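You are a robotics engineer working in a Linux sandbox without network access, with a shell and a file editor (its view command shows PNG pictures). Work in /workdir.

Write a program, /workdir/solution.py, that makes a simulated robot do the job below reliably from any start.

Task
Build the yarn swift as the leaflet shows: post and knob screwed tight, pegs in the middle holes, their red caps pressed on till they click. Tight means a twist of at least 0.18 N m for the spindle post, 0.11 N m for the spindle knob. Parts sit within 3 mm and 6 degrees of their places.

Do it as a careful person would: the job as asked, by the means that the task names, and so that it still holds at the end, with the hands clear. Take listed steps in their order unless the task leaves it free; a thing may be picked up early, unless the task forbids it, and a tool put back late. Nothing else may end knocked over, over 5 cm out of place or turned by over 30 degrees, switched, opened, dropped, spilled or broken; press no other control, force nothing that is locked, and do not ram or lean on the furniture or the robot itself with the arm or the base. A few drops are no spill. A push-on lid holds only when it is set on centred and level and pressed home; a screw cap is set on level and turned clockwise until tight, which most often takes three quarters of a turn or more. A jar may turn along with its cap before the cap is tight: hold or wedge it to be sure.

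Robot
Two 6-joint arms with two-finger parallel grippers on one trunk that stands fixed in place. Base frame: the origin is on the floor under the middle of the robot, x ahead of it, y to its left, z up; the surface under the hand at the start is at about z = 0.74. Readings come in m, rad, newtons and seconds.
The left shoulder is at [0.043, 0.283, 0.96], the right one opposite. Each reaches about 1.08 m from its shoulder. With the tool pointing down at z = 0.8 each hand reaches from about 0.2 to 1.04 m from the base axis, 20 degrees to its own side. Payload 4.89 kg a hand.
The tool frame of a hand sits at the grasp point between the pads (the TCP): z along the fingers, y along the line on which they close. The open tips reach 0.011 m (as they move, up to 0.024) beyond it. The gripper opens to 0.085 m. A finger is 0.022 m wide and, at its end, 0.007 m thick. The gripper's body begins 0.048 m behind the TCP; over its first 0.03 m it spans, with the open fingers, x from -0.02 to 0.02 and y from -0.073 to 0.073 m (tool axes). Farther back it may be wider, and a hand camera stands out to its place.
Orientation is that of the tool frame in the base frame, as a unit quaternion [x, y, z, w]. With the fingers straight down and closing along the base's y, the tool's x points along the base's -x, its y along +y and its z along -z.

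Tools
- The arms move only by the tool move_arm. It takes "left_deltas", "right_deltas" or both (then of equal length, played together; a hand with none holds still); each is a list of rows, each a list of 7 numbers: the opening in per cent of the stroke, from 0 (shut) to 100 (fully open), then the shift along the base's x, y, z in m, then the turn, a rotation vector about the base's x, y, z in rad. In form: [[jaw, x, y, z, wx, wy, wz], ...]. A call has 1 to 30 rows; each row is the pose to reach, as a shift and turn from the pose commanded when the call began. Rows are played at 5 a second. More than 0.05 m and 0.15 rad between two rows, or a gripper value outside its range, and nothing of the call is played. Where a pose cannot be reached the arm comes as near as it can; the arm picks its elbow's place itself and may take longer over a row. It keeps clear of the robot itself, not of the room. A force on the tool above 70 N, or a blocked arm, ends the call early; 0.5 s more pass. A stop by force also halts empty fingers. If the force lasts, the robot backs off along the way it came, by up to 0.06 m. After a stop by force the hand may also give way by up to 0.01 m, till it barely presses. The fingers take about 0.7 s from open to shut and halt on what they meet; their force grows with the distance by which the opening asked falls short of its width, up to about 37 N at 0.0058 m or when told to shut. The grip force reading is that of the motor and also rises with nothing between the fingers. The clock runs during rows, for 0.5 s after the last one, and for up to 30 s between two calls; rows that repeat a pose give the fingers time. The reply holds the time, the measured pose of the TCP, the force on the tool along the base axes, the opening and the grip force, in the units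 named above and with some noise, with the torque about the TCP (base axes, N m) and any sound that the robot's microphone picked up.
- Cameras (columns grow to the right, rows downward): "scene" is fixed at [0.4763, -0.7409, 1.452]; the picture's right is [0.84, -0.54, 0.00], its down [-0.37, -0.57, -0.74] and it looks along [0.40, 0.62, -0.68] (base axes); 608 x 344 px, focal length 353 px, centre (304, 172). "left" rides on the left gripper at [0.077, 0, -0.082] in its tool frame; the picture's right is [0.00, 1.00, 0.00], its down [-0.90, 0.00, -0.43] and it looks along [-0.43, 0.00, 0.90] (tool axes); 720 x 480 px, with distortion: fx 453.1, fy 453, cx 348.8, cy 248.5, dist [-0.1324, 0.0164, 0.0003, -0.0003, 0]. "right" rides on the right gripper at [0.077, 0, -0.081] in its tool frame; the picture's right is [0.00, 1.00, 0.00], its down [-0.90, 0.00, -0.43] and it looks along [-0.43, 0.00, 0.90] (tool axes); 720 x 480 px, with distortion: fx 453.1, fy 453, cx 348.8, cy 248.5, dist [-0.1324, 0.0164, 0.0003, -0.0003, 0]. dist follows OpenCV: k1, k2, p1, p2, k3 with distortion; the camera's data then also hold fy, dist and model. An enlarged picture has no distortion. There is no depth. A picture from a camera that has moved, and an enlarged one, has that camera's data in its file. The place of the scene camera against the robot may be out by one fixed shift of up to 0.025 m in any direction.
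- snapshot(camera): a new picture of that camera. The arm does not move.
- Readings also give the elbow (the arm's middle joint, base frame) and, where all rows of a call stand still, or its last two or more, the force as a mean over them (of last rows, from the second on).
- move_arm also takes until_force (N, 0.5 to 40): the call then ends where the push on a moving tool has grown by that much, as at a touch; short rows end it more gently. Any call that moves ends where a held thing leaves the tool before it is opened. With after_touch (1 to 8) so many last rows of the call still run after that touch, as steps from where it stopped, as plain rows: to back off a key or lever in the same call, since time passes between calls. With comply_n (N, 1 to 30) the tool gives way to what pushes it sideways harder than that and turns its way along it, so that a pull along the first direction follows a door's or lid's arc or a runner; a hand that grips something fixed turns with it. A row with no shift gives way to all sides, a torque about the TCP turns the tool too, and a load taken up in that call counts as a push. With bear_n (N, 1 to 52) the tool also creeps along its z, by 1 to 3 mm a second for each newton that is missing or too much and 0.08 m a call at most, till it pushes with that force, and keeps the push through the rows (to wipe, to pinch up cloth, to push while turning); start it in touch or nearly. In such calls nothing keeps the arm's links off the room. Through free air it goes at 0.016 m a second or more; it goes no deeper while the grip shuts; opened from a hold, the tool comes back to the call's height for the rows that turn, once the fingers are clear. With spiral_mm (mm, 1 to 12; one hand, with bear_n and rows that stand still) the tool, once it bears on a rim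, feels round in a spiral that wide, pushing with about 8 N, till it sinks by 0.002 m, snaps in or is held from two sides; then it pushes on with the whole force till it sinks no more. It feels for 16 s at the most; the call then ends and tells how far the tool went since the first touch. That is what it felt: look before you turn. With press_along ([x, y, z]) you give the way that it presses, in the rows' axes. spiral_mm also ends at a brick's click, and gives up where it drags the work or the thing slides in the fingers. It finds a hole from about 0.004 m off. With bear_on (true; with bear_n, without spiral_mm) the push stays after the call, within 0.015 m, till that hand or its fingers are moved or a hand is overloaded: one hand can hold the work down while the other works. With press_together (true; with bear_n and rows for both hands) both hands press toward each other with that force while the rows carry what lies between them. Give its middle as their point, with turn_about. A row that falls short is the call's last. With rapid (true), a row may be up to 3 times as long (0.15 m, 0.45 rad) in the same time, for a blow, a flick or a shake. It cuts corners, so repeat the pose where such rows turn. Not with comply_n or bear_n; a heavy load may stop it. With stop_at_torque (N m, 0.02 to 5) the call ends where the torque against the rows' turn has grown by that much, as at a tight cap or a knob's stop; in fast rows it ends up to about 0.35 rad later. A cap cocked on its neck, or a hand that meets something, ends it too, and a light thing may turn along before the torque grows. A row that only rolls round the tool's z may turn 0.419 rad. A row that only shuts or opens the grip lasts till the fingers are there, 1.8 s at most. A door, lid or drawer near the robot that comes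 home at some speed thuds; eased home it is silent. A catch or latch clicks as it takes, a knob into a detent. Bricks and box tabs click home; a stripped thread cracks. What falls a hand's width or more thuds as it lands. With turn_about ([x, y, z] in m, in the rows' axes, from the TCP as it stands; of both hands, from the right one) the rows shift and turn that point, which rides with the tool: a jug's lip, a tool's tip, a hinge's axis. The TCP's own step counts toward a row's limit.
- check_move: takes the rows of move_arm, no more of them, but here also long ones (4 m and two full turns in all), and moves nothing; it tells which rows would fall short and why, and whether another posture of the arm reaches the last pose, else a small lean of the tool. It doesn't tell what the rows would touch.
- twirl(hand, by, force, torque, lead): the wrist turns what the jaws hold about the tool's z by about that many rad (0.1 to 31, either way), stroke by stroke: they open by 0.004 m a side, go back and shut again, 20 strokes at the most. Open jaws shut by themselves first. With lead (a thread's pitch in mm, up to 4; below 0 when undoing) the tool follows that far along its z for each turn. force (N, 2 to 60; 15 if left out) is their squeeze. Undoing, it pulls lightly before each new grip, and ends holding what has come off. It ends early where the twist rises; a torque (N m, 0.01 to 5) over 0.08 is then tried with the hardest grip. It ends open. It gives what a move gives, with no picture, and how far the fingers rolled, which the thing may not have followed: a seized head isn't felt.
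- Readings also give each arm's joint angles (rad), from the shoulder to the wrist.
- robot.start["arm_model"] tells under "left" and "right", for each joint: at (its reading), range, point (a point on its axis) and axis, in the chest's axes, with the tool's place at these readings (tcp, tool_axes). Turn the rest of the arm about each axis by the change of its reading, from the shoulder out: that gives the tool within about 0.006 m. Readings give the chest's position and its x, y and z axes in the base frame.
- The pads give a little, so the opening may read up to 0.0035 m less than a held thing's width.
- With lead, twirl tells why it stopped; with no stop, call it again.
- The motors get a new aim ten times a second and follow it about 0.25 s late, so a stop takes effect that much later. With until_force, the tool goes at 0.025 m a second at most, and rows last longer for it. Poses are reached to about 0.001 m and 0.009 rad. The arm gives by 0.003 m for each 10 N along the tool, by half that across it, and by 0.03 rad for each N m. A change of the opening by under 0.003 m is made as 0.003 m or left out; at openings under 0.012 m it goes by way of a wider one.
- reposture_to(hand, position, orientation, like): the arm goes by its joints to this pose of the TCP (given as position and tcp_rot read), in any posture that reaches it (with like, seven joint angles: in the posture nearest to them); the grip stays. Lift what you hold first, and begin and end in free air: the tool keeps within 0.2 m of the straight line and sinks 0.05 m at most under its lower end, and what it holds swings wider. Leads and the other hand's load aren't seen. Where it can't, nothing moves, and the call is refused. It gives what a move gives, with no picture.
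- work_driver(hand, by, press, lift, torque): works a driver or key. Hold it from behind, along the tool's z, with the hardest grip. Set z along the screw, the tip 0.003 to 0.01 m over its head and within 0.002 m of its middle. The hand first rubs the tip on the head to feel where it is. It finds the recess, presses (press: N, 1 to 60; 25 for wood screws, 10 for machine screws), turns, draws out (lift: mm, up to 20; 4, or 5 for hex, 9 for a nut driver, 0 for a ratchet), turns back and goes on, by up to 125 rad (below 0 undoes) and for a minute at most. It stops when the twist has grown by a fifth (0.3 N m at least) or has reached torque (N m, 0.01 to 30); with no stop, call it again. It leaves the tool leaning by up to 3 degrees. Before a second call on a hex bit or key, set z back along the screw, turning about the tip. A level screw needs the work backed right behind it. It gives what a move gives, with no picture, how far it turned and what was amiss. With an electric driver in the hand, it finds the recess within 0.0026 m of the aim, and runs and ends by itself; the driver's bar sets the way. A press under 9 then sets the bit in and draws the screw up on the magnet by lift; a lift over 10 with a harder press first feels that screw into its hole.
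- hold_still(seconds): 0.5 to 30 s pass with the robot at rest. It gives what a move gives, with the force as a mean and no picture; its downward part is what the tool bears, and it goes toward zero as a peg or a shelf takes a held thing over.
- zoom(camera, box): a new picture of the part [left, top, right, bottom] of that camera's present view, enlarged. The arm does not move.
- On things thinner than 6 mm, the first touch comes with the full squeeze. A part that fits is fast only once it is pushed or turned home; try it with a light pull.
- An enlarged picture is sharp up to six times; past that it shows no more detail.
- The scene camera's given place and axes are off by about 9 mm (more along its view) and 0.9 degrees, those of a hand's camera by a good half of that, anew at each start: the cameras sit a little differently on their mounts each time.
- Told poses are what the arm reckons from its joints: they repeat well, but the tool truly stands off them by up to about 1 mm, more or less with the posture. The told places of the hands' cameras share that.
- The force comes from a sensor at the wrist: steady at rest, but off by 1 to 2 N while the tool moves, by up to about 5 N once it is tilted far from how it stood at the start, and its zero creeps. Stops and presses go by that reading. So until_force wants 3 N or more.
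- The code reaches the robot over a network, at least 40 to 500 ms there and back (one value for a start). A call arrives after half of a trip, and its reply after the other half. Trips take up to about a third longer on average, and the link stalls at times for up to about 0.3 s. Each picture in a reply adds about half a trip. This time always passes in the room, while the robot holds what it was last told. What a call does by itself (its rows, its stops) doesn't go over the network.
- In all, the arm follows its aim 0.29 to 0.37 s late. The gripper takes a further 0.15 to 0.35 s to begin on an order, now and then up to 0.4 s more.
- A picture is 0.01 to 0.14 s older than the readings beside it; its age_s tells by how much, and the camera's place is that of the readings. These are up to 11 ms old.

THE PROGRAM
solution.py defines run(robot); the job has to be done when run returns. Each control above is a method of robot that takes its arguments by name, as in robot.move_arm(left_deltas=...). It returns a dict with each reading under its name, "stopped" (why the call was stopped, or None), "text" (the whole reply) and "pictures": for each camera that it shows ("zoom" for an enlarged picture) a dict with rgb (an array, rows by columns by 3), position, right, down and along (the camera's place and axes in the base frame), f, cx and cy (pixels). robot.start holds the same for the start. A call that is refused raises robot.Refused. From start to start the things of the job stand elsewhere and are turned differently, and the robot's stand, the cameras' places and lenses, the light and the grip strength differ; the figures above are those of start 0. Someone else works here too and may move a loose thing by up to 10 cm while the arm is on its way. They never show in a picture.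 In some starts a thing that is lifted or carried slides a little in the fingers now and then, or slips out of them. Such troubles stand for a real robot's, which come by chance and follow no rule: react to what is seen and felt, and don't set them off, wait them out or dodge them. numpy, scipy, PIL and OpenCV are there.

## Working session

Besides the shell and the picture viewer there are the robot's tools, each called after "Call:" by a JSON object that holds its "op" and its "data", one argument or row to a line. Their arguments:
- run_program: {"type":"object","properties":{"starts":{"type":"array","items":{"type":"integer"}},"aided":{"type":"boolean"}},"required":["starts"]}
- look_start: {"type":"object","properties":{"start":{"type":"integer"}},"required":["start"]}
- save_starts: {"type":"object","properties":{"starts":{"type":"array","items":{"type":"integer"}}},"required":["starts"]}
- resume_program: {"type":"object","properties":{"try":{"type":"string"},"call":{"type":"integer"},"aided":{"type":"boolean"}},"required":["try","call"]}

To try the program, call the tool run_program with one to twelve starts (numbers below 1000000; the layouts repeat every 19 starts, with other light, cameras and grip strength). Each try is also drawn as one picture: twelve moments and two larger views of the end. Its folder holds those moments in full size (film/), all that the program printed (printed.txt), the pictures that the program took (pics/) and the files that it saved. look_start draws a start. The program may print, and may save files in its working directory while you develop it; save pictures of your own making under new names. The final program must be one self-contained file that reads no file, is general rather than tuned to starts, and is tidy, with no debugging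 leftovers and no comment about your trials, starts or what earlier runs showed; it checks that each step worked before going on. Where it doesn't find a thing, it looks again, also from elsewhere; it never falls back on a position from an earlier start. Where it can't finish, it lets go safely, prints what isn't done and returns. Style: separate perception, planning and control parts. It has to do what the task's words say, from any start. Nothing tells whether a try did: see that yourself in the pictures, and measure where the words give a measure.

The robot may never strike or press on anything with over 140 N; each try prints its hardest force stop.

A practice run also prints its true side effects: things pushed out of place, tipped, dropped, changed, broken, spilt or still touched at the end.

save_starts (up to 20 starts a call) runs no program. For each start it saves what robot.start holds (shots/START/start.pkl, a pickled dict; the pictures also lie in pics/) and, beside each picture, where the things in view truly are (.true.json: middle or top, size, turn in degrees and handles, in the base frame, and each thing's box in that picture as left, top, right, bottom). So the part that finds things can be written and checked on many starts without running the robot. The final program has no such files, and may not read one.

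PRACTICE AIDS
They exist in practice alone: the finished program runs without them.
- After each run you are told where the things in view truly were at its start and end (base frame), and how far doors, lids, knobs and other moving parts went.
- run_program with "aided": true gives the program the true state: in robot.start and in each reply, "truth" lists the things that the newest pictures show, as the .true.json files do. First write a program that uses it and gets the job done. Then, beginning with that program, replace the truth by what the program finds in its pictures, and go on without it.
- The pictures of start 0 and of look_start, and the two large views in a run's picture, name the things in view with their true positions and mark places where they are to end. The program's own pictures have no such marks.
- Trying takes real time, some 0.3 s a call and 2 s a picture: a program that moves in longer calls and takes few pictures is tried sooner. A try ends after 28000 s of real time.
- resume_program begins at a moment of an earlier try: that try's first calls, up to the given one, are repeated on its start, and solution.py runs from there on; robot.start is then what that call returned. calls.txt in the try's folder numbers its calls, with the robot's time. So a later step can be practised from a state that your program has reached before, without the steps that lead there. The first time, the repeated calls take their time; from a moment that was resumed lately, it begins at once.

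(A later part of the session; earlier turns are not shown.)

```bash
cd /workdir && ls -la . src dev exp runs && wc -l src/*.py
```

```text
.:
total 108
drwxr-xr-x  9 agent agent  4096 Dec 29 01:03 .
drwxr-xr-x 22 root  root   4096 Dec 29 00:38 ..
-rwxr-xr-x  1 agent agent   238 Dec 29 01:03 build.sh
drwxr-xr-x  2 agent agent  4096 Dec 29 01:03 dev
drwxr-xr-x  2 agent agent  4096 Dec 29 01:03 exp
drwxr-xr-x  2 agent agent  4096 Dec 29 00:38 pics
drwxr-xr-x 32 agent agent  4096 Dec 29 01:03 runs
drwxr-xr-x 21 agent agent  4096 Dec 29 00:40 shots
-rw-r--r--  1 agent agent 59534 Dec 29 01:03 solution.py
drwxr-xr-x  2 agent agent  4096 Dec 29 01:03 src
drwxr-xr-x  3 agent agent  4096 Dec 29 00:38 start0
-rw-r--r--  1 agent agent  2076 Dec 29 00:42 tools.py

dev:
total 44
drwxr-xr-x 2 agent agent 4096 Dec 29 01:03 .
drwxr-xr-x 9 agent agent 4096 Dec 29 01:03 ..
-rw-r--r-- 1 agent agent 1274 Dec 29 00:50 cal.pkl
-rw-r--r-- 1 agent agent 2709 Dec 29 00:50 cal0.py
-rw-r--r-- 1 agent agent 1608 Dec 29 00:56 col.py
-rw-r--r-- 1 agent agent 2419 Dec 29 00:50 core0.py
-rw-r--r-- 1 agent agent  520 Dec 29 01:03 dbg.py
-rw-r--r-- 1 agent agent 3405 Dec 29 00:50 meas.py
-rw-r--r-- 1 agent agent  947 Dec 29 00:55 mos.py
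-rw-r--r-- 1 agent agent  875 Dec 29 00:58 t1.py
-rw-r--r-- 1 agent agent 2557 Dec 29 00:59 t2.py

exp:
total 40
drwxr-xr-x 2 agent agent 4096 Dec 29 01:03 .
drwxr-xr-x 9 agent agent 4096 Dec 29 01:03 ..
-rw-r--r-- 1 agent agent  601 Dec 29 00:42 e1.py
-rw-r--r-- 1 agent agent  761 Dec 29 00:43 e2.py
-rw-r--r-- 1 agent agent 1010 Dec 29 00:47 e3.py
-rw-r--r-- 1 agent agent  878 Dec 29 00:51 e4.py
-rw-r--r-- 1 agent agent  317 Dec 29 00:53 e5.py
-rw-r--r-- 1 agent agent  158 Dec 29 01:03 e6.py
-rw-r--r-- 1 agent agent 2682 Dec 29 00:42 lib0.py
-rw-r--r-- 1 agent agent  201 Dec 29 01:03 note.py

runs:
total 128
drwxr-xr-x 32 agent agent 4096 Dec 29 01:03 .
drwxr-xr-x  9 agent agent 4096 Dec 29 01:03 ..
drwxr-xr-x  3 agent agent 4096 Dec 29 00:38 001_start0
drwxr-xr-x  4 agent agent 4096 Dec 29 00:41 003_start0
drwxr-xr-x  4 agent agent 4096 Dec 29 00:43 004_start0
drwxr-xr-x  4 agent agent 4096 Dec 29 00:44 005_start0
drwxr-xr-x  4 agent agent 4096 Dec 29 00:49 006_start0
drwxr-xr-x  4 agent agent 4096 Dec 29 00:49 006_start1
drwxr-xr-x  4 agent agent 4096 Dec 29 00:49 006_start10
drwxr-xr-x  4 agent agent 4096 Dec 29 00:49 006_start4
drwxr-xr-x  4 agent agent 4096 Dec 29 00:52 007_start0
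drwxr-xr-x  4 agent agent 4096 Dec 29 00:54 008_start0
drwxr-xr-x  4 agent agent 4096 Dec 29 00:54 008_start1
drwxr-xr-x  4 agent agent 4096 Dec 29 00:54 008_start2
drwxr-xr-x  4 agent agent 4096 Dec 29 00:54 008_start3
drwxr-xr-x  4 agent agent 4096 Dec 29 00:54 008_start4
drwxr-xr-x  4 agent agent 4096 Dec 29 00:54 008_start5
drwxr-xr-x  4 agent agent 4096 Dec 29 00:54 008_start6
drwxr-xr-x  4 agent agent 4096 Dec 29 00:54 008_start7
drwxr-xr-x  4 agent agent 4096 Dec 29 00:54 008_start8
drwxr-xr-x  4 agent agent 4096 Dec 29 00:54 008_start9
drwxr-xr-x  4 agent agent 4096 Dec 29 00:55 009_start10
drwxr-xr-x  4 agent agent 4096 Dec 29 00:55 009_start11
drwxr-xr-x  4 agent agent 4096 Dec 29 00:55 009_start12
drwxr-xr-x  4 agent agent 4096 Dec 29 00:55 009_start13
drwxr-xr-x  4 agent agent 4096 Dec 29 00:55 009_start14
drwxr-xr-x  4 agent agent 4096 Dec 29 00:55 009_start15
drwxr-xr-x  4 agent agent 4096 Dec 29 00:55 009_start16
drwxr-xr-x  4 agent agent 4096 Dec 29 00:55 009_start17
drwxr-xr-x  4 agent agent 4096 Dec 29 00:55 009_start18
drwxr-xr-x  4 agent agent 4096 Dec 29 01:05 010_start0
drwxr-xr-x  4 agent agent 4096 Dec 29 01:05 010_start2

src:
total 76
drwxr-xr-x 2 agent agent  4096 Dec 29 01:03 .
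drwxr-xr-x 9 agent agent  4096 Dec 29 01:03 ..
-rw-r--r-- 1 agent agent 10076 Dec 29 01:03 a_model.py
-rw-r--r-- 1 agent agent 23312 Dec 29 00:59 b_perception.py
-rw-r--r-- 1 agent agent 14323 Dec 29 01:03 c_planning.py
-rw-r--r-- 1 agent agent  6673 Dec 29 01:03 d_control.py
-rw-r--r-- 1 agent agent  4791 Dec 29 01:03 e_job.py
  239 src/a_model.py
  459 src/b_perception.py
  320 src/c_planning.py
  146 src/d_control.py
  110 src/e_job.py
 1274 total
```

```bash
cd /workdir && cat src/a_model.py
```

```text
"""Build a yarn swift with two arms.

The file has five parts: the model of the parts and of the gripper, perception, planning,
control, and the job itself.  Lengths are in metres, angles in radians, forces in newtons.
A pose is a 4 x 4 matrix; a part's origin is the middle of its underside, with z up.
"""
import functools
import itertools
from dataclasses import dataclass, field

import cv2
import numpy as np
from scipy.optimize import least_squares
from scipy.spatial.transform import Rotation

# ======================================================================================
# Model
# ======================================================================================

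MM = 0.001
UP = np.array([0.0, 0.0, 1.0])
TABLE_Z = 0.74


class Trouble(Exception):
    """A step did not go as planned."""


def turn(axis, angle):
    return Rotation.from_rotvec(np.asarray(axis, float) * angle).as_matrix()


def pose(position=(0, 0, 0), rotation=np.eye(3)):
    matrix = np.eye(4)
    matrix[:3, :3], matrix[:3, 3] = rotation, position
    return matrix


def upright(x, y, z=TABLE_Z, yaw=0.0):
    return pose((x, y, z), turn(UP, yaw))


def shifted(frame, offset):
    return pose(frame[:3, 3] + offset, frame[:3, :3])


def inverse(frame):
    return pose(-frame[:3, 3] @ frame[:3, :3], frame[:3, :3].T)


def to_world(frame, points):
    return np.asarray(points) @ frame[:3, :3].T + frame[:3, 3]


def to_local(frame, points):
    return (np.asarray(points) - frame[:3, 3]) @ frame[:3, :3]


def yaw_of(frame):
    return np.arctan2(frame[1, 0], frame[0, 0])


def heading(angle):
    return np.array([np.cos(angle), np.sin(angle), 0.0])


def wrap(angle, period=2 * np.pi):
    return (angle + period / 2) % period - period / 2


def flat_distance(a, b):
    return float(np.linalg.norm(a[:2, 3] - b[:2, 3]))


@dataclass
class Solid:
    """A box, or a cylinder about its own z, given by its middle and its half sizes."""
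    frame: np.ndarray
    half: np.ndarray
    round: bool = False

    def placed(self, frame):
        return Solid(frame @ self.frame, self.half, self.round)

    def distance(self, points):
        local = np.abs(to_local(self.frame, points))
        if self.round:
            local = np.stack([np.hypot(local[..., 0], local[..., 1]), local[..., 2]], -1)
        out = local - (self.half[1:] if self.round else self.half)
        return np.linalg.norm(np.maximum(out, 0), axis=-1) + np.minimum(out.max(-1), 0)

    def hides(self, eye, points, margin):
        """Tell for each point whether the solid, grown by margin, lies between it and the eye."""
        start = to_local(self.frame, eye)
        ray = to_local(self.frame, points) - start + 1e-12
        half = self.half + margin
        a, b = (-half - start) / ray, (half - start) / ray
        near, far = np.minimum(a, b), np.maximum(a, b)
        if self.round:
            square = (ray[..., :2] ** 2).sum(-1)
            middle = -(ray[..., :2] @ start[:2]) / square
            spread = np.sqrt(np.maximum(middle ** 2 - (start[:2] @ start[:2] - half[0] ** 2) / square, 0))
            near[..., :2], far[..., :2] = (middle - spread)[..., None], (middle + spread)[..., None]
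        return np.maximum(near.max(-1), 0) < np.minimum(far.min(-1), 1)

    def spheres(self):
        """Spheres that fill the solid and points on its edges, as rows of x, y, z and radius."""
        radius = self.half.min()
        counts = np.ceil(2 * (self.half - radius) / max(radius, 8 * MM)).astype(int) + 1
        centres = np.array(list(itertools.product(*map(np.linspace, radius - self.half, self.half - radius, counts))))
        if self.round:
            centres = centres[np.hypot(*centres[:, :2].T) <= self.half[0] - radius + MM]
            edges = np.array([heading(angle) * self.half[0] + UP * end * self.half[2]
                              for angle in np.arange(10) * np.pi / 5 for end in (-1, 1)])
        else:
            counts = np.ceil(2 * self.half / 0.014).astype(int) + 1
            edges = np.array(list(itertools.product(*map(np.linspace, -self.half, self.half, counts))))
            edges = edges[np.isclose(abs(edges), self.half).sum(1) >= 2]
        radii = np.concatenate([np.full(len(centres), radius), np.zeros(len(edges))])
        return np.column_stack([to_world(self.frame, np.vstack([centres, edges])), radii])


def box(low, high):
    low, high = np.array(low, float), np.array(high, float)
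    return Solid(pose((low + high) / 2), np.abs(high - low) / 2)


def cylinder(radius, bottom, top):
    return Solid(pose((0, 0, (bottom + top) / 2)), np.array([radius, radius, (top - bottom) / 2]), True)


@dataclass
class Shape:
    """What a part fills, and the edges by which it shows in a picture."""
    solids: list
    lines: list = field(default_factory=list)       # straight edges: pairs of points
    rims: list = field(default_factory=list)        # level circles: x, z, radius
    profiles: list = field(default_factory=list)    # turned surfaces: radius and z, from below


def prism_lines(outline, width):
    corners = [[np.array([x, side * width / 2, z]) for x, z in outline] for side in (-1, 1)]
    lines = [(ring[i - 1], ring[i]) for ring in corners for i in range(len(ring))]
    return lines + list(zip(*corners))


def block_shape(length, width, height):
    outline = [(-length / 2, 0), (length / 2, 0), (length / 2, height), (-length / 2, height)]
    return Shape([box((-length / 2, -width / 2, 0), (length / 2, width / 2, height))], prism_lines(outline, width))


def bar_shape(length, width, height, notch, notch_up, rims):
    end, gap, side = length / 2, notch / 2, width / 2
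    back, face = (0, height) if notch_up else (height, 0)
    outline = [(-end, back), (end, back), (end, face), (gap, face), (gap, height / 2),
               (-gap, height / 2), (-gap, face), (-end, face)]
    solids = [box((-end, -side, 0), (-gap, side, height)), box((gap, -side, 0), (end, side, height)),
              box((-end, -side, back), (end, side, height / 2))]
    return Shape(solids, prism_lines(outline, width), rims)


def turned_shape(profiles, cylinders, rims=()):
    """All arguments are in millimetres."""
    return Shape([cylinder(*np.multiply(c, MM)) for c in cylinders],
                 rims=[(0, z * MM, radius * MM) for radius, z in rims],
                 profiles=[np.array(profile) * MM for profile in profiles])


BASE_LENGTH, BASE_WIDTH, BASE_HEIGHT, STUD_TOP = 0.256, 0.040, 0.022, 0.032
ARM_LENGTH, ARM_WIDTH, ARM_HEIGHT = 0.400, 0.032, 0.018
PEG_HOLES = (0.10, 0.14, 0.18)
POST_RADIUS, POST_BODY, SPINDLE_SHOULDER, SPINDLE_TOP = 0.014, 0.040, 0.0756, 0.085
WASHER_HEIGHT, SPACER_HEIGHT, KNOB_HEIGHT, CAP_HEIGHT = 0.003, 0.010, 0.024, 0.022
PEG_BODY, PEG_FOOT, PEG_TIP = 0.077, 0.012, 0.008
RACK_HEIGHT, RACK_PITCH = 0.015, 0.050
HOLDER_SEAT, HOLDER_PITCH = 0.015, 0.060

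ARM_HOLES = [(side * x, ARM_HEIGHT, 5 * MM) for side in (-1, 1) for x in PEG_HOLES]
SHAPES = {
    "lower base": bar_shape(BASE_LENGTH, BASE_WIDTH, BASE_HEIGHT, 0.0415, True, []),
    "upper base": bar_shape(BASE_LENGTH, BASE_WIDTH, BASE_HEIGHT, 0.0415, False, [(0, BASE_HEIGHT, 3.5 * MM)]),
    "lower arm": bar_shape(ARM_LENGTH, ARM_WIDTH, ARM_HEIGHT, 0.033, True,
                           ARM_HOLES + [(0, ARM_HEIGHT / 2, 4.5 * MM)]),
    "upper arm": bar_shape(ARM_LENGTH, ARM_WIDTH, ARM_HEIGHT, 0.033, False,
                           ARM_HOLES + [(0, ARM_HEIGHT, 4.5 * MM)]),
    "stud": turned_shape([[(3, 11), (3, 31), (2, 32)]], [(3, 11, 32)]),
    "post": turned_shape([[(14, 0), (14, 39), (13, 40)], [(4, 40), (4, 75.6)], [(3, 75.6), (3, 84), (2, 85)]],
                         [(14, 0, 40), (4, 40, 75.6), (3, 75.6, 85)]),
    "washer": turned_shape([[(13.5, 0), (14, 0.5), (14, 2.5), (13.5, 3)]], [(14, 0, 3)], [(5.0, 3)]),
    "spacer": turned_shape([[(18, 0), (18, 9.5), (17.5, 10)]], [(18, 0, 10)], [(4.4, 10)]),
    "knob": turned_shape([[(9, 0), (9, 6)], [(13, 6), (15, 10), (15, 20), (13, 24)]], [(9, 0, 6), (15, 6, 24)]),
    "peg": turned_shape([[(4.7, -12), (4.7, 0)], [(8, 0), (8, 77)], [(3.7, 77), (3.7, 84), (2.7, 85)]],
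                        [(4.7, -12, 0), (8, 0, 77), (3.7, 77, 85)]),
    "cap": turned_shape([[(7, 0), (10.5, 4), (12, 10), (11, 16), (7, 20.5), (2, 22)]], [(12, 0, 22)]),
    "rack": block_shape(0.19, 0.034, RACK_HEIGHT),
    "holder": block_shape(0.10, 0.040, 0.006),
}
BARS = ("lower base", "upper base", "lower arm", "upper arm")


@dataclass(eq=False)
class Part:
    """One thing on the table; its state is 'loose', 'held', 'built', 'fixed' or 'lost'."""
    kind: str
    frame: np.ndarray = None
    state: str = "lost"

    def solids(self):
        return [solid.placed(self.frame) for solid in SHAPES[self.kind].solids]


JAW_STROKE = 0.085
FINGER_HALF_WIDTH = 0.011


def finger_reach(opening):
    """How far the finger tips stand out beyond the tool point."""
    return float(np.interp(opening, [0, 0.015, 0.029, 0.047, 0.066, 0.085],
                           [0.0242, 0.0243, 0.0237, 0.0215, 0.0175, 0.011]))


def finger_solids(opening):
    """The fingers and their linkage in the tool frame."""
    tip, inner = finger_reach(opening), opening / 2
    knuckle = np.interp(opening, [0.0, 0.047, 0.085], [0.064, 0.068, 0.075])
    solids = []
    for side in (-1, 1):
        solids += [box((-0.011, side * inner, tip - 0.038), (0.011, side * (inner + 0.008), tip)),
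                   box((-0.011, side * inner, tip - 0.038), (0.011, side * (inner + 0.015), tip - 0.006)),
                   box((-0.018, side * inner, tip - 0.070), (0.018, side * (inner + 0.032), tip - 0.040)),
                   box((-0.015, side * 0.02, -0.092), (0.015, side * knuckle, -0.052))]
    return solids


HAND_BODY = [box((-0.018, -0.035, -0.10), (0.018, 0.035, -0.048)),      # palm
             cylinder(0.039, -0.18, -0.098),
             box((0.063, -0.016, -0.116), (0.099, 0.016, -0.082)),      # camera
             box((0.035, -0.008, -0.126), (0.070, 0.008, -0.104)),      # its bracket
             box((-0.057, -0.019, -0.121), (-0.030, 0.019, -0.082))]    # plug housing
```

```bash
cd /workdir && cat src/b_perception.py
```

```text
# ======================================================================================
# Perception
# ======================================================================================

OTHER, TABLE, RED, BRASS, DARK_WOOD, LIGHT_WOOD, WHITE, GREY = range(8)


class View:
    """One picture with its camera; 'mount' corrects the camera's told place and axes."""

    def __init__(self, picture, mount=np.zeros(6), fingers=()):
        self.rgb = picture["rgb"]
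        self.fingers = list(fingers)
        self.focal = np.array([picture["f"], picture.get("fy", picture["f"])])
        self.centre = np.array([picture["cx"], picture["cy"]])
        self.size = np.array(self.rgb.shape[1::-1])
        self.lens = np.zeros(5) if picture.get("dist") is None else np.array(picture["dist"])
        left, _, right = np.linalg.svd(np.column_stack([picture[k] for k in ("right", "down", "along")]))
        self.told = pose(picture["position"], left @ right)
        self.mount_on(mount)
        self._tensors, self._materials = {}, None

    def mount_on(self, mount):
        self.frame = self.told @ pose(mount[:3], Rotation.from_rotvec(mount[3:6]).as_matrix())
        self.eye = self.frame[:3, 3]

    def project(self, points):
        local = to_local(self.frame, points)
        depth = np.maximum(local[..., 2], 0.01)
        x, y = np.clip(local[..., 0] / depth, -1.4, 1.4), np.clip(local[..., 1] / depth, -1.4, 1.4)
        k1, k2, p1, p2, k3 = self.lens
        r2 = x * x + y * y
        gain = 1 + r2 * (k1 + r2 * (k2 + r2 * k3))
        bent = np.stack([x * gain + 2 * p1 * x * y + p2 * (r2 + 2 * x * x),
                         y * gain + 2 * p2 * x * y + p1 * (r2 + 2 * y * y)], -1)
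        return bent * self.focal + self.centre

    def pixels_per_metre(self, points):
        return self.focal[0] / np.maximum(to_local(self.frame, points)[..., 2], 0.01)

    def sees(self, points, solids=(), margin=-0.4 * MM, finger_margin=2 * MM):
        pixels = self.project(points)
        seen = ((pixels > 4) & (pixels < self.size - 5)).all(-1) & (to_local(self.frame, points)[..., 2] > 0.03)
        for solid, grown in [(s, finger_margin) for s in self.fingers] + [(s, margin) for s in solids]:
            seen[seen] = ~solid.hides(self.eye, points[seen], grown)
        return seen

    def colours(self, blur):
        """Redness, blueness and brightness, as logarithms: light and shade only shift them."""
        logs = np.log(cv2.GaussianBlur(self.rgb.astype(np.float32), (0, 0), blur) + 8)
        return np.dstack([logs[..., 0] - logs[..., 1], logs[..., 2] - logs[..., 1], logs[..., 1]])

    def edge_strength(self, pixels, normals, blur=1.0):
        """How fast the colour changes along the normals, scaled to the height of a step."""
        blur = max(1.0, round(float(blur) * 2) / 2)
        if blur not in self._tensors:
            colours = self.colours(blur) * np.float32([2.0, 1.3, 0.6])
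            dx, dy = (cv2.Sobel(colours, cv2.CV_32F, i, 1 - i) * (blur + 1) / 4 for i in (1, 0))
            self._tensors[blur] = np.dstack([(dx * dx).sum(2), (dx * dy).sum(2), (dy * dy).sum(2)])
        pixels = pixels.astype(np.float32)
        tensor = cv2.remap(self._tensors[blur], pixels[..., 0], pixels[..., 1], cv2.INTER_LINEAR)
        nx, ny = normals[:, :1], normals[:, 1:]
        across = tensor[..., 0] * nx * nx + 2 * tensor[..., 1] * nx * ny + tensor[..., 2] * ny * ny
        along = tensor[..., 0] + tensor[..., 2] - across
        return np.sqrt(np.maximum(across - along, 0))

    def materials(self):
        """Label each pixel by its colour against the table's; only the table top is labelled."""
        if self._materials is None:
            colours = self.colours(0.8)
            green = (colours[..., 0] + colours[..., 1] < -0.22) & (colours[..., 1] < -0.05) & (colours[..., 0] < 0)
            labels = np.full(green.shape, OTHER, np.uint8)
            if green.mean() > 0.03:
                red, blue, light = np.moveaxis(colours - np.median(colours[green], 0), -1, 0)
                labels[(red > 0.11) & (light > -0.15)] = LIGHT_WOOD
                labels[(red > 0.1) & (red < 0.28) & (blue > 0.05) & (light <= -0.15)] = GREY
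                labels[(red > 0.05) & (red < 0.26) & (blue > 0.13) & (light > 0.05)] = WHITE
                labels[(red > 0.33) & (red + blue > 0.2) & (light < 0.08)] = DARK_WOOD
                labels[(red > 0.25) & (blue < -0.45)] = BRASS
                labels[red > 0.68] = RED
                labels[(np.abs(red) < 0.1) & (np.abs(blue) < 0.12)] = TABLE
                labels[~convex_cover(labels == TABLE, 3000)] = OTHER
            self._materials = labels
        return self._materials


def convex_cover(mask, least_area):
    """The convex hull of all large patches of a mask."""
    opened = cv2.morphologyEx(mask.astype(np.uint8), cv2.MORPH_OPEN, np.ones((5, 5), np.uint8))
    contours, _ = cv2.findContours(opened, cv2.RETR_EXTERNAL, cv2.CHAIN_APPROX_SIMPLE)
    large = [contour for contour in contours if cv2.contourArea(contour) > least_area]
    cover = np.zeros(mask.shape, np.uint8)
    if large:
        cv2.fillConvexPoly(cover, cv2.convexHull(np.concatenate(large)), 1)
    return cover > 0


# --------------------------------------------------------------------------------------
# Fitting a shape's edges to pictures
# --------------------------------------------------------------------------------------

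def circle_samples(x, z, radius, spacing):
    angles = np.linspace(0, 2 * np.pi, int(np.clip(2 * np.pi * radius / spacing, 20, 64)), endpoint=False)
    outward = np.column_stack([np.cos(angles), np.sin(angles), np.zeros_like(angles)])
    return outward * radius + (x, 0, z), np.cross(UP, outward), outward


def line_samples(start, end, spacing):
    length = np.linalg.norm(end - start)
    count = int(np.ceil(length / spacing))
    shares = (np.arange(count) + 0.5) / count
    return start + shares[:, None] * (end - start), np.tile((end - start) / length, (count, 1))


def profile_samples(profile, eye, spacing):
    """The contour of a turned surface as it is seen from the eye."""
    closed = np.vstack([[0, profile[0, 1]], profile, [0, profile[-1, 1]]])
    steps = np.diff(closed, axis=0)
    normals = np.column_stack([steps[:, 1], -steps[:, 0]])
    samples = []
    for i, (radius, z) in enumerate(profile):
        points, tangents, outward = circle_samples(0, z, radius, spacing)
        facing = [((eye - points) * (outward * n[0] + UP * n[1])).sum(1) > 0 for n in normals[i:i + 2]]
        samples.append((points[facing[0] != facing[1]], tangents[facing[0] != facing[1]]))
    for (r0, z0), (r1, z1), (out, up) in zip(profile, profile[1:], normals[1:]):
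        cosine = (out * r0 + up * (z0 - eye[2])) / (out * np.hypot(*eye[:2]) + 1e-12)
        if abs(cosine) < 1 and z1 - z0 > 1.5 * MM:
            for side in (-1, 1):
                outward = heading(np.arctan2(eye[1], eye[0]) + side * np.arccos(cosine))
                samples.append(line_samples(outward * r0 + UP * z0, outward * r1 + UP * z1, spacing))
    return samples


def visible_edges(view, members, frame, obstacles):
    """Points on the visible edges of shapes that sit at fixed offsets from a frame.

    Gives the points in that frame, their pixels and the edges' normals in the picture.
    """
    own, points, tangents, owners = [], [], [], []
    for shape, offset in members:
        eye = to_local(frame @ offset, view.eye)
        spacing = max(1.2 * MM, 2.5 * np.linalg.norm(eye) / view.focal[0])
        samples = [(-1, line_samples(start, end, 3 * spacing)) for start, end in shape.lines]
        samples += [(-1, circle_samples(*rim, spacing)) for rim in shape.rims]
        for i, profile in enumerate(shape.profiles):
            samples += [(len(own) + i, sample) for sample in profile_samples(profile, eye, spacing)]
        for owner, sample in samples:
            points.append(to_world(offset, sample[0]))
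            tangents.append(sample[1] @ offset[:3, :3].T)
            owners.append(np.full(len(sample[0]), owner))
        own += [solid.placed(frame @ offset) for solid in shape.solids]
    points, tangents, owners = np.concatenate(points), np.concatenate(tangents), np.concatenate(owners)
    seen = view.sees(to_world(frame, points), obstacles)
    for i, solid in enumerate(own):
        seen &= (owners == i) | ~solid.hides(view.eye, to_world(frame, points), -0.3 * MM)
    points, tangents = points[seen], tangents[seen]
    pixels = view.project(to_world(frame, points))
    along = view.project(to_world(frame, points + tangents * MM)) - pixels
    normals = along[:, ::-1] * (1, -1) / (np.linalg.norm(along, axis=1, keepdims=True) + 1e-9)
    return points, pixels, normals


EDGE_FLOOR = 0.07


def match_edges(view, pixels, normals, reach):
    """The offset in pixels of the best edge along each normal, and whether there is one."""
    steps = np.linspace(-1, 1, int(np.clip(4 * reach.max(), 9, 61)))
    offsets = reach[:, None] * steps
    strength = view.edge_strength(pixels[:, None] + normals[:, None] * offsets[..., None], normals,
                                  np.median(reach) / 8)
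    peaks = (strength[:, 1:-1] >= strength[:, :-2]) & (strength[:, 1:-1] >= strength[:, 2:])
    merit = peaks * np.minimum(strength[:, 1:-1], 0.6) * np.exp(-0.7 * steps[1:-1] ** 2)
    rows, best = np.arange(len(pixels)), merit.argmax(1) + 1
    before, at, after = (strength[rows, best + k] for k in (-1, 0, 1))
    fraction = 0.5 * (before - after) / np.minimum(before - 2 * at + after, -1e-9)
    found = (merit.max(1) > 0) & (at > EDGE_FLOOR)
    return reach * (steps[best] + np.clip(fraction, -1, 1) * (steps[1] - steps[0])), found


@dataclass
class Fit:
    frame: np.ndarray
    support: float      # share of the visible edges that the pictures confirm
    count: int


def search_shift(views, members, frame, obstacles, directions, reach):
    """Shift a frame within a plane to where the pictures show its edges best; also give the score."""
    steps = np.linspace(-reach, reach, 25)
    shifts = np.array(list(itertools.product(steps, steps))) @ directions
    total, count = np.zeros(len(shifts)), 1
    for view in views:
        points, _, normals = visible_edges(view, members, frame, obstacles)
        if len(points):
            thin = slice(None, None, len(points) // 250 + 1)
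            world = to_world(frame, points[thin])
            blur = np.median(view.pixels_per_metre(world)) * reach / 20
            strength = view.edge_strength(view.project(world[:, None] + shifts), normals[thin], blur)
            total, count = total + np.minimum(strength, 0.35).sum(0), count + len(world)
    return shifted(frame, shifts[total.argmax()]), total.max() / count


def fit_shape(views, members, frame, spread, obstacles=(), axes=np.eye(3), search=0.0, reach=3 * MM):
    """Fit the pose of shapes to the edges in pictures.

    spread tells how unsure the pose is: three shifts and three turns, along the given axes.
    """
    spread, prior = np.array(spread, float), frame
    free = spread > 0
    if search:
        plane = axes.T[np.argsort(-spread[:3], kind="stable")[:2]]
        frame, _ = search_shift(views, members, frame, obstacles, plane, search)
    basis = np.kron(np.eye(2), axes)[:, free]
    support, count = 0.0, 0
    for reach in (reach, reach * 0.7, reach * 0.5, 1.0 * MM, 0.7 * MM, 0.7 * MM):
        rows, errors, sizes, count = [], [], [], 0
        for view in views:
            points, pixels, normals = visible_edges(view, members, frame, obstacles)
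            if len(points) < 3:
                continue
            world = to_world(frame, points)
            scale = view.pixels_per_metre(world)
            offsets, found = match_edges(view, pixels, normals, np.maximum(reach * scale, 2.0))
            slope = np.column_stack([((view.project(world + step) - pixels) * normals).sum(1) / 1e-4
                                     for step in np.eye(3) * 1e-4])
            rows.append(np.hstack([slope, np.cross(world - frame[:3, 3], slope)])[found] @ basis)
            errors.append(offsets[found])
            sizes.append(np.maximum(0.25 * reach * scale, 0.5)[found])
            count += len(points)
        if sum(map(len, errors)) < 8:
            return Fit(frame, 0.0, count)
        rows, errors, sizes = np.concatenate(rows), np.concatenate(errors), np.concatenate(sizes)
        moved = np.concatenate([frame[:3, 3] - prior[:3, 3],
                                Rotation.from_matrix(frame[:3, :3] @ prior[:3, :3].T).as_rotvec()]) @ basis
        stiffness = np.diag(spread[free] ** -2.0)
        step = np.zeros(free.sum())
        for _ in range(5):
            weights = min(1, 20 / len(errors)) / (sizes ** 2 + (errors - rows @ step) ** 2)
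            step = np.linalg.solve((rows.T * weights) @ rows + stiffness, (rows.T * weights) @ errors - stiffness @ moved)
        change = basis @ step
        frame = pose(frame[:3, 3] + change[:3], Rotation.from_rotvec(change[3:]).as_matrix() @ frame[:3, :3])
        support = float((np.abs(errors - rows @ step) < 2.2 * sizes).sum() / count)
    return Fit(frame, support, count)


def alone(kind):
    return [(SHAPES[kind], np.eye(4))]


def lying(kind, x, y, yaw):
    """The pose of a turned part on its side, with the middle of its body at x, y."""
    body = max(SHAPES[kind].solids, key=lambda solid: solid.half[0])
    rotation = turn(UP, yaw) @ turn((0, 1, 0), np.pi / 2)
    return pose(np.array([x, y, TABLE_Z + body.half[0]]) - rotation @ body.frame[:3, 3], rotation)


ON_TABLE = (5 * MM, 5 * MM, 0, 0, 0, 0.1)


# --------------------------------------------------------------------------------------
# Searching the table
# --------------------------------------------------------------------------------------

class TopView:
    """The materials on a level plane over the table, pooled from several views."""
    CELL = 2.5 * MM

    def __init__(self, views, obstacles=(), z=TABLE_Z + 0.016, xs=(0.45, 1.35), ys=(-0.85, 0.9)):
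        grid = np.meshgrid(np.arange(*xs, self.CELL), np.arange(*ys, self.CELL), [z], indexing="ij")
        self.points = np.stack(grid, -1)[:, :, 0]
        votes = np.zeros(self.points.shape[:2] + (8,), np.float32)
        for view in views:
            seen = view.sees(self.points, obstacles, 3 * MM, 6 * MM)
            pixels = np.rint(view.project(self.points[seen])).astype(int)
            rays = self.points[seen] - view.eye
            steepness = (rays[:, 2] / np.linalg.norm(rays, axis=1)) ** 4
            votes[(*np.nonzero(seen), view.materials()[pixels[:, 1], pixels[:, 0]])] += steepness
        self.seen = votes.sum(2) > 0
        self.shares = votes / np.maximum(votes.sum(2, keepdims=True), 1e-6)

    def erase(self, solids, margin):
        """Take known things out of the further search."""
        for solid in solids:
            level = self.points.copy()
            level[..., 2] = solid.frame[2, 3]
            self.shares[solid.distance(level) < margin] = 0

    def best_place(self, materials, length, width, ring=8 * MM):
        """Where a patch of this size fills best and its surround least: score, x, y and yaw.

        Without a width the patch is a disc as wide as length.
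        """
        filled = self.shares[..., list(materials)].sum(2)
        count = int(np.hypot(length, width or 0) / 2 / self.CELL + ring / self.CELL) + 2
        x, y = np.mgrid[-count:count + 1, -count:count + 1] * self.CELL
        best = (-1.0, 0.0, 0.0, 0.0)
        for yaw in np.arange(0, np.pi, width / length / 2) if width else [0.0]:
            along, across = x * np.cos(yaw) + y * np.sin(yaw), y * np.cos(yaw) - x * np.sin(yaw)
            out = np.maximum(abs(along) - length / 2, abs(across) - width / 2) if width else np.hypot(x, y) - length / 2
            inside, around = out < 0, (out > 3 * MM) & (out < 3 * MM + ring)
            kernel = inside / inside.sum() - around / around.sum()
            score = cv2.filter2D(filled, -1, kernel.astype(np.float32), borderType=cv2.BORDER_CONSTANT)
            cell = np.unravel_index(score.argmax(), score.shape)
            best = max(best, (float(score[cell]), *self.points[cell][:2], yaw))
        return best


def find_table_edge(views):
    """The x of the table's front edge."""
    top = TopView(views, z=TABLE_Z, ys=(-0.4, 0.4))
    return float(top.points[np.argmax(top.shares[..., TABLE].mean(1) > 0.4), 0, 0])


def find_leaflet(views):
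    """The leaflet as a slab that leans back from its lower edge, or None."""
    top = TopView(views, z=TABLE_Z)
    paper = convex_cover(top.shares[..., WHITE] > 0.4, 800)
    if not paper.any():
        return None
    contour = cv2.findContours(paper.astype(np.uint8), cv2.RETR_EXTERNAL, cv2.CHAIN_APPROX_NONE)[0][0]
    corners = cv2.approxPolyDP(contour, 4, True)[:, 0]
    corners = top.points[corners[:, 1], corners[:, 0]]
    sides = [(a, b) for a, b in zip(corners, np.roll(corners, 1, 0)) if abs(a[1] - b[1]) > max(abs(a[0] - b[0]), 0.15)]
    if not sides:
        return None
    a, b = min(sides, key=lambda side: side[0][0] + side[1][0])
    half = np.linalg.norm(b - a) / 2 + 0.015
    yaw = wrap(np.arctan2(b[1] - a[1], b[0] - a[0]) - np.pi / 2, np.pi)
    return box((0, -half, -0.15), (0.2, half, 0.32)).placed(pose((a + b) / 2, turn(UP, yaw) @ turn((0, 1, 0), 0.4)))


def find_washers(views):
    """Rough poses of the two washers on their holder."""
    top = TopView(views)
    frames = []
    for _ in range(2):
        score, x, y, _ = top.best_place([BRASS], 0.028, None)
        if score > 0.2:
            frames.append(upright(x, y, TABLE_Z + HOLDER_SEAT))
            top.erase([cylinder(0.03, 0, 0.01).placed(frames[-1])], 0)
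    return frames


def fit_from_afar(views, kind, guesses, obstacles):
    """Fit the best of several guesses to wide pictures."""
    scored = [search_shift(views, alone(kind), guess, obstacles, np.eye(3)[:2], 10 * MM) for guess in guesses]
    frame, _ = max(scored, key=lambda pair: pair[1])
    return fit_shape(views, alone(kind), frame, ON_TABLE, obstacles, reach=5 * MM)


def notch_evidence(views, kind, frame, obstacles):
    """How strongly edges run across the top of a bar where an open notch would have them."""
    shape = SHAPES[kind]
    _, side, height = shape.solids[0].half
    gap = abs(shape.solids[0].frame[0, 3]) - shape.solids[0].half[0]
    marks = Shape([], [(np.array([x, -side * 0.7, 2 * height]), np.array([x, side * 0.7, 2 * height])) for x in (-gap, gap)])
    strengths = [0.0]
    for view in views:
        points, pixels, normals = visible_edges(view, [(marks, np.eye(4))], frame, obstacles)
        if len(points) >= 4:
            across = pixels[:, None] + normals[:, None] * np.arange(-2, 2.1, 0.5)[:, None]
            strengths.append(view.edge_strength(across, normals).max(1).mean())
    return max(strengths)


def find_bars(top, views, kinds, material, obstacles):
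    """Find those of a pair of bars that are named in kinds: a dict of their poses."""
    if not kinds:
        return {}
    whole = SHAPES[kinds[0]].solids[2].half
    frames = []
    for _ in kinds:
        score, x, y, yaw = top.best_place(material, 2 * whole[0], 2 * whole[1])
        if score > 0.35:
            frames.append(fit_shape(views, alone(kinds[0]), upright(x, y, yaw=yaw), ON_TABLE, obstacles, reach=8 * MM).frame)
            top.erase(Part(kinds[0], frames[-1]).solids(), 7 * MM)
    frames.sort(key=lambda frame: -notch_evidence(views, kinds[0], frame, obstacles))
    if len(frames) < len(kinds):
        return {}
    return {kind: fit_shape(views, alone(kind), frame, ON_TABLE, obstacles).frame for kind, frame in zip(kinds, frames)}


def find_rack(views, obstacles):
    """The pose of the peg rack, or None."""
    top = TopView(views, obstacles)
    length, width, _ = 2 * SHAPES["rack"].solids[0].half
    score, x, y, yaw = top.best_place([GREY], length, width)
    if score < 0.15:
        return None
    members = alone("rack") + [(SHAPES["peg"], seat) for seat in rack_seats(np.eye(4))]
    return fit_shape(views, members, upright(x, y, yaw=yaw), (0.02, 0.01, 0, 0, 0, 0.1), obstacles, search=0.025, reach=5 * MM).frame


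def rack_seats(rack):
    return [rack @ pose(((i - 1.5) * RACK_PITCH, 0, RACK_HEIGHT)) for i in range(4)]


SMALL_PARTS = {"cap": ([RED], 0.024), "washer": ([BRASS], 0.028), "knob": ([DARK_WOOD], 0.031),
               "spacer": ([WHITE], 0.036), "post": ([LIGHT_WOOD, WHITE], 0.036)}


def find_small(top, views, kind, obstacles):
    """The pose of one more small part of this kind on the table, or None."""
    materials, size = SMALL_PARTS[kind]
    for _ in range(3):
        score, x, y, _ = top.best_place(materials, size, None)
        if score < 0.2:
            break
        guesses = [upright(x, y)]
        if kind == "post":
            guesses += [lying(kind, x, y, yaw) for yaw in np.arange(0, 2 * np.pi, np.pi / 8)]
        fit = fit_from_afar(views, kind, guesses, obstacles)
        top.erase([cylinder(size / 2, 0, 0.01).placed(upright(x, y))], 6 * MM)
        if fit.support > 0.4:
            return fit.frame
    return None


# --------------------------------------------------------------------------------------
# Calibrating a hand's camera
# --------------------------------------------------------------------------------------

def calibrate(views, washers, mount):
    """Find how a camera truly sits on its hand, from several views of the two washers.

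    Gives the mount, the washers' poses and the share of their edges that agree with both.
    """
    values = np.concatenate([mount, *[frame[:3, 3] for frame in washers]])
    expected = np.concatenate([np.zeros(6), values[6:]])
    spread = np.array([6 * MM] * 3 + [0.01] * 3 + [0.02, 0.02, 0.001] * 2)
    support = 0.0
    for search, tolerance in ((12 * MM, 0.5 * MM), (3 * MM, 0.2 * MM), (0, 0.1 * MM)):
        matches, count = [], 1
        for view, i in itertools.product(views, (0, 1)):
            view.mount_on(values)
            frame = pose(values[6 + 3 * i:9 + 3 * i])
            fit = fit_shape([view], alone("washer"), frame, (0.01, 0.01, 0, 0, 0, 0), search=search, reach=1.5 * MM)
            points, pixels, normals = visible_edges(view, alone("washer"), fit.frame, ())
            count += len(points)
            if fit.support > 0.4 and len(points) > 30:
                scale = view.pixels_per_metre(to_world(fit.frame, points))
                offsets, found = match_edges(view, pixels, normals, np.maximum(0.7 * MM * scale, 2.0))
                edges = pixels + normals * offsets[:, None]
                matches.append((view, i, points[found], edges[found], normals[found], scale[found]))

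        def errors(values):
            rows = []
            for view, i, points, edges, normals, scale in matches:
                view.mount_on(values)
                pixels = view.project(points + values[6 + 3 * i:9 + 3 * i])
                rows.append(((edges - pixels) * normals).sum(1) / scale / tolerance)
            return np.concatenate(rows + [(values - expected) / spread])

        values = least_squares(errors, values, loss="soft_l1", x_scale=spread).x
        support = float((np.abs(errors(values)[:-12]) * tolerance < 0.5 * MM).sum() / count)
    return values[:6], [pose(values[6:9]), pose(values[9:12])], support
```

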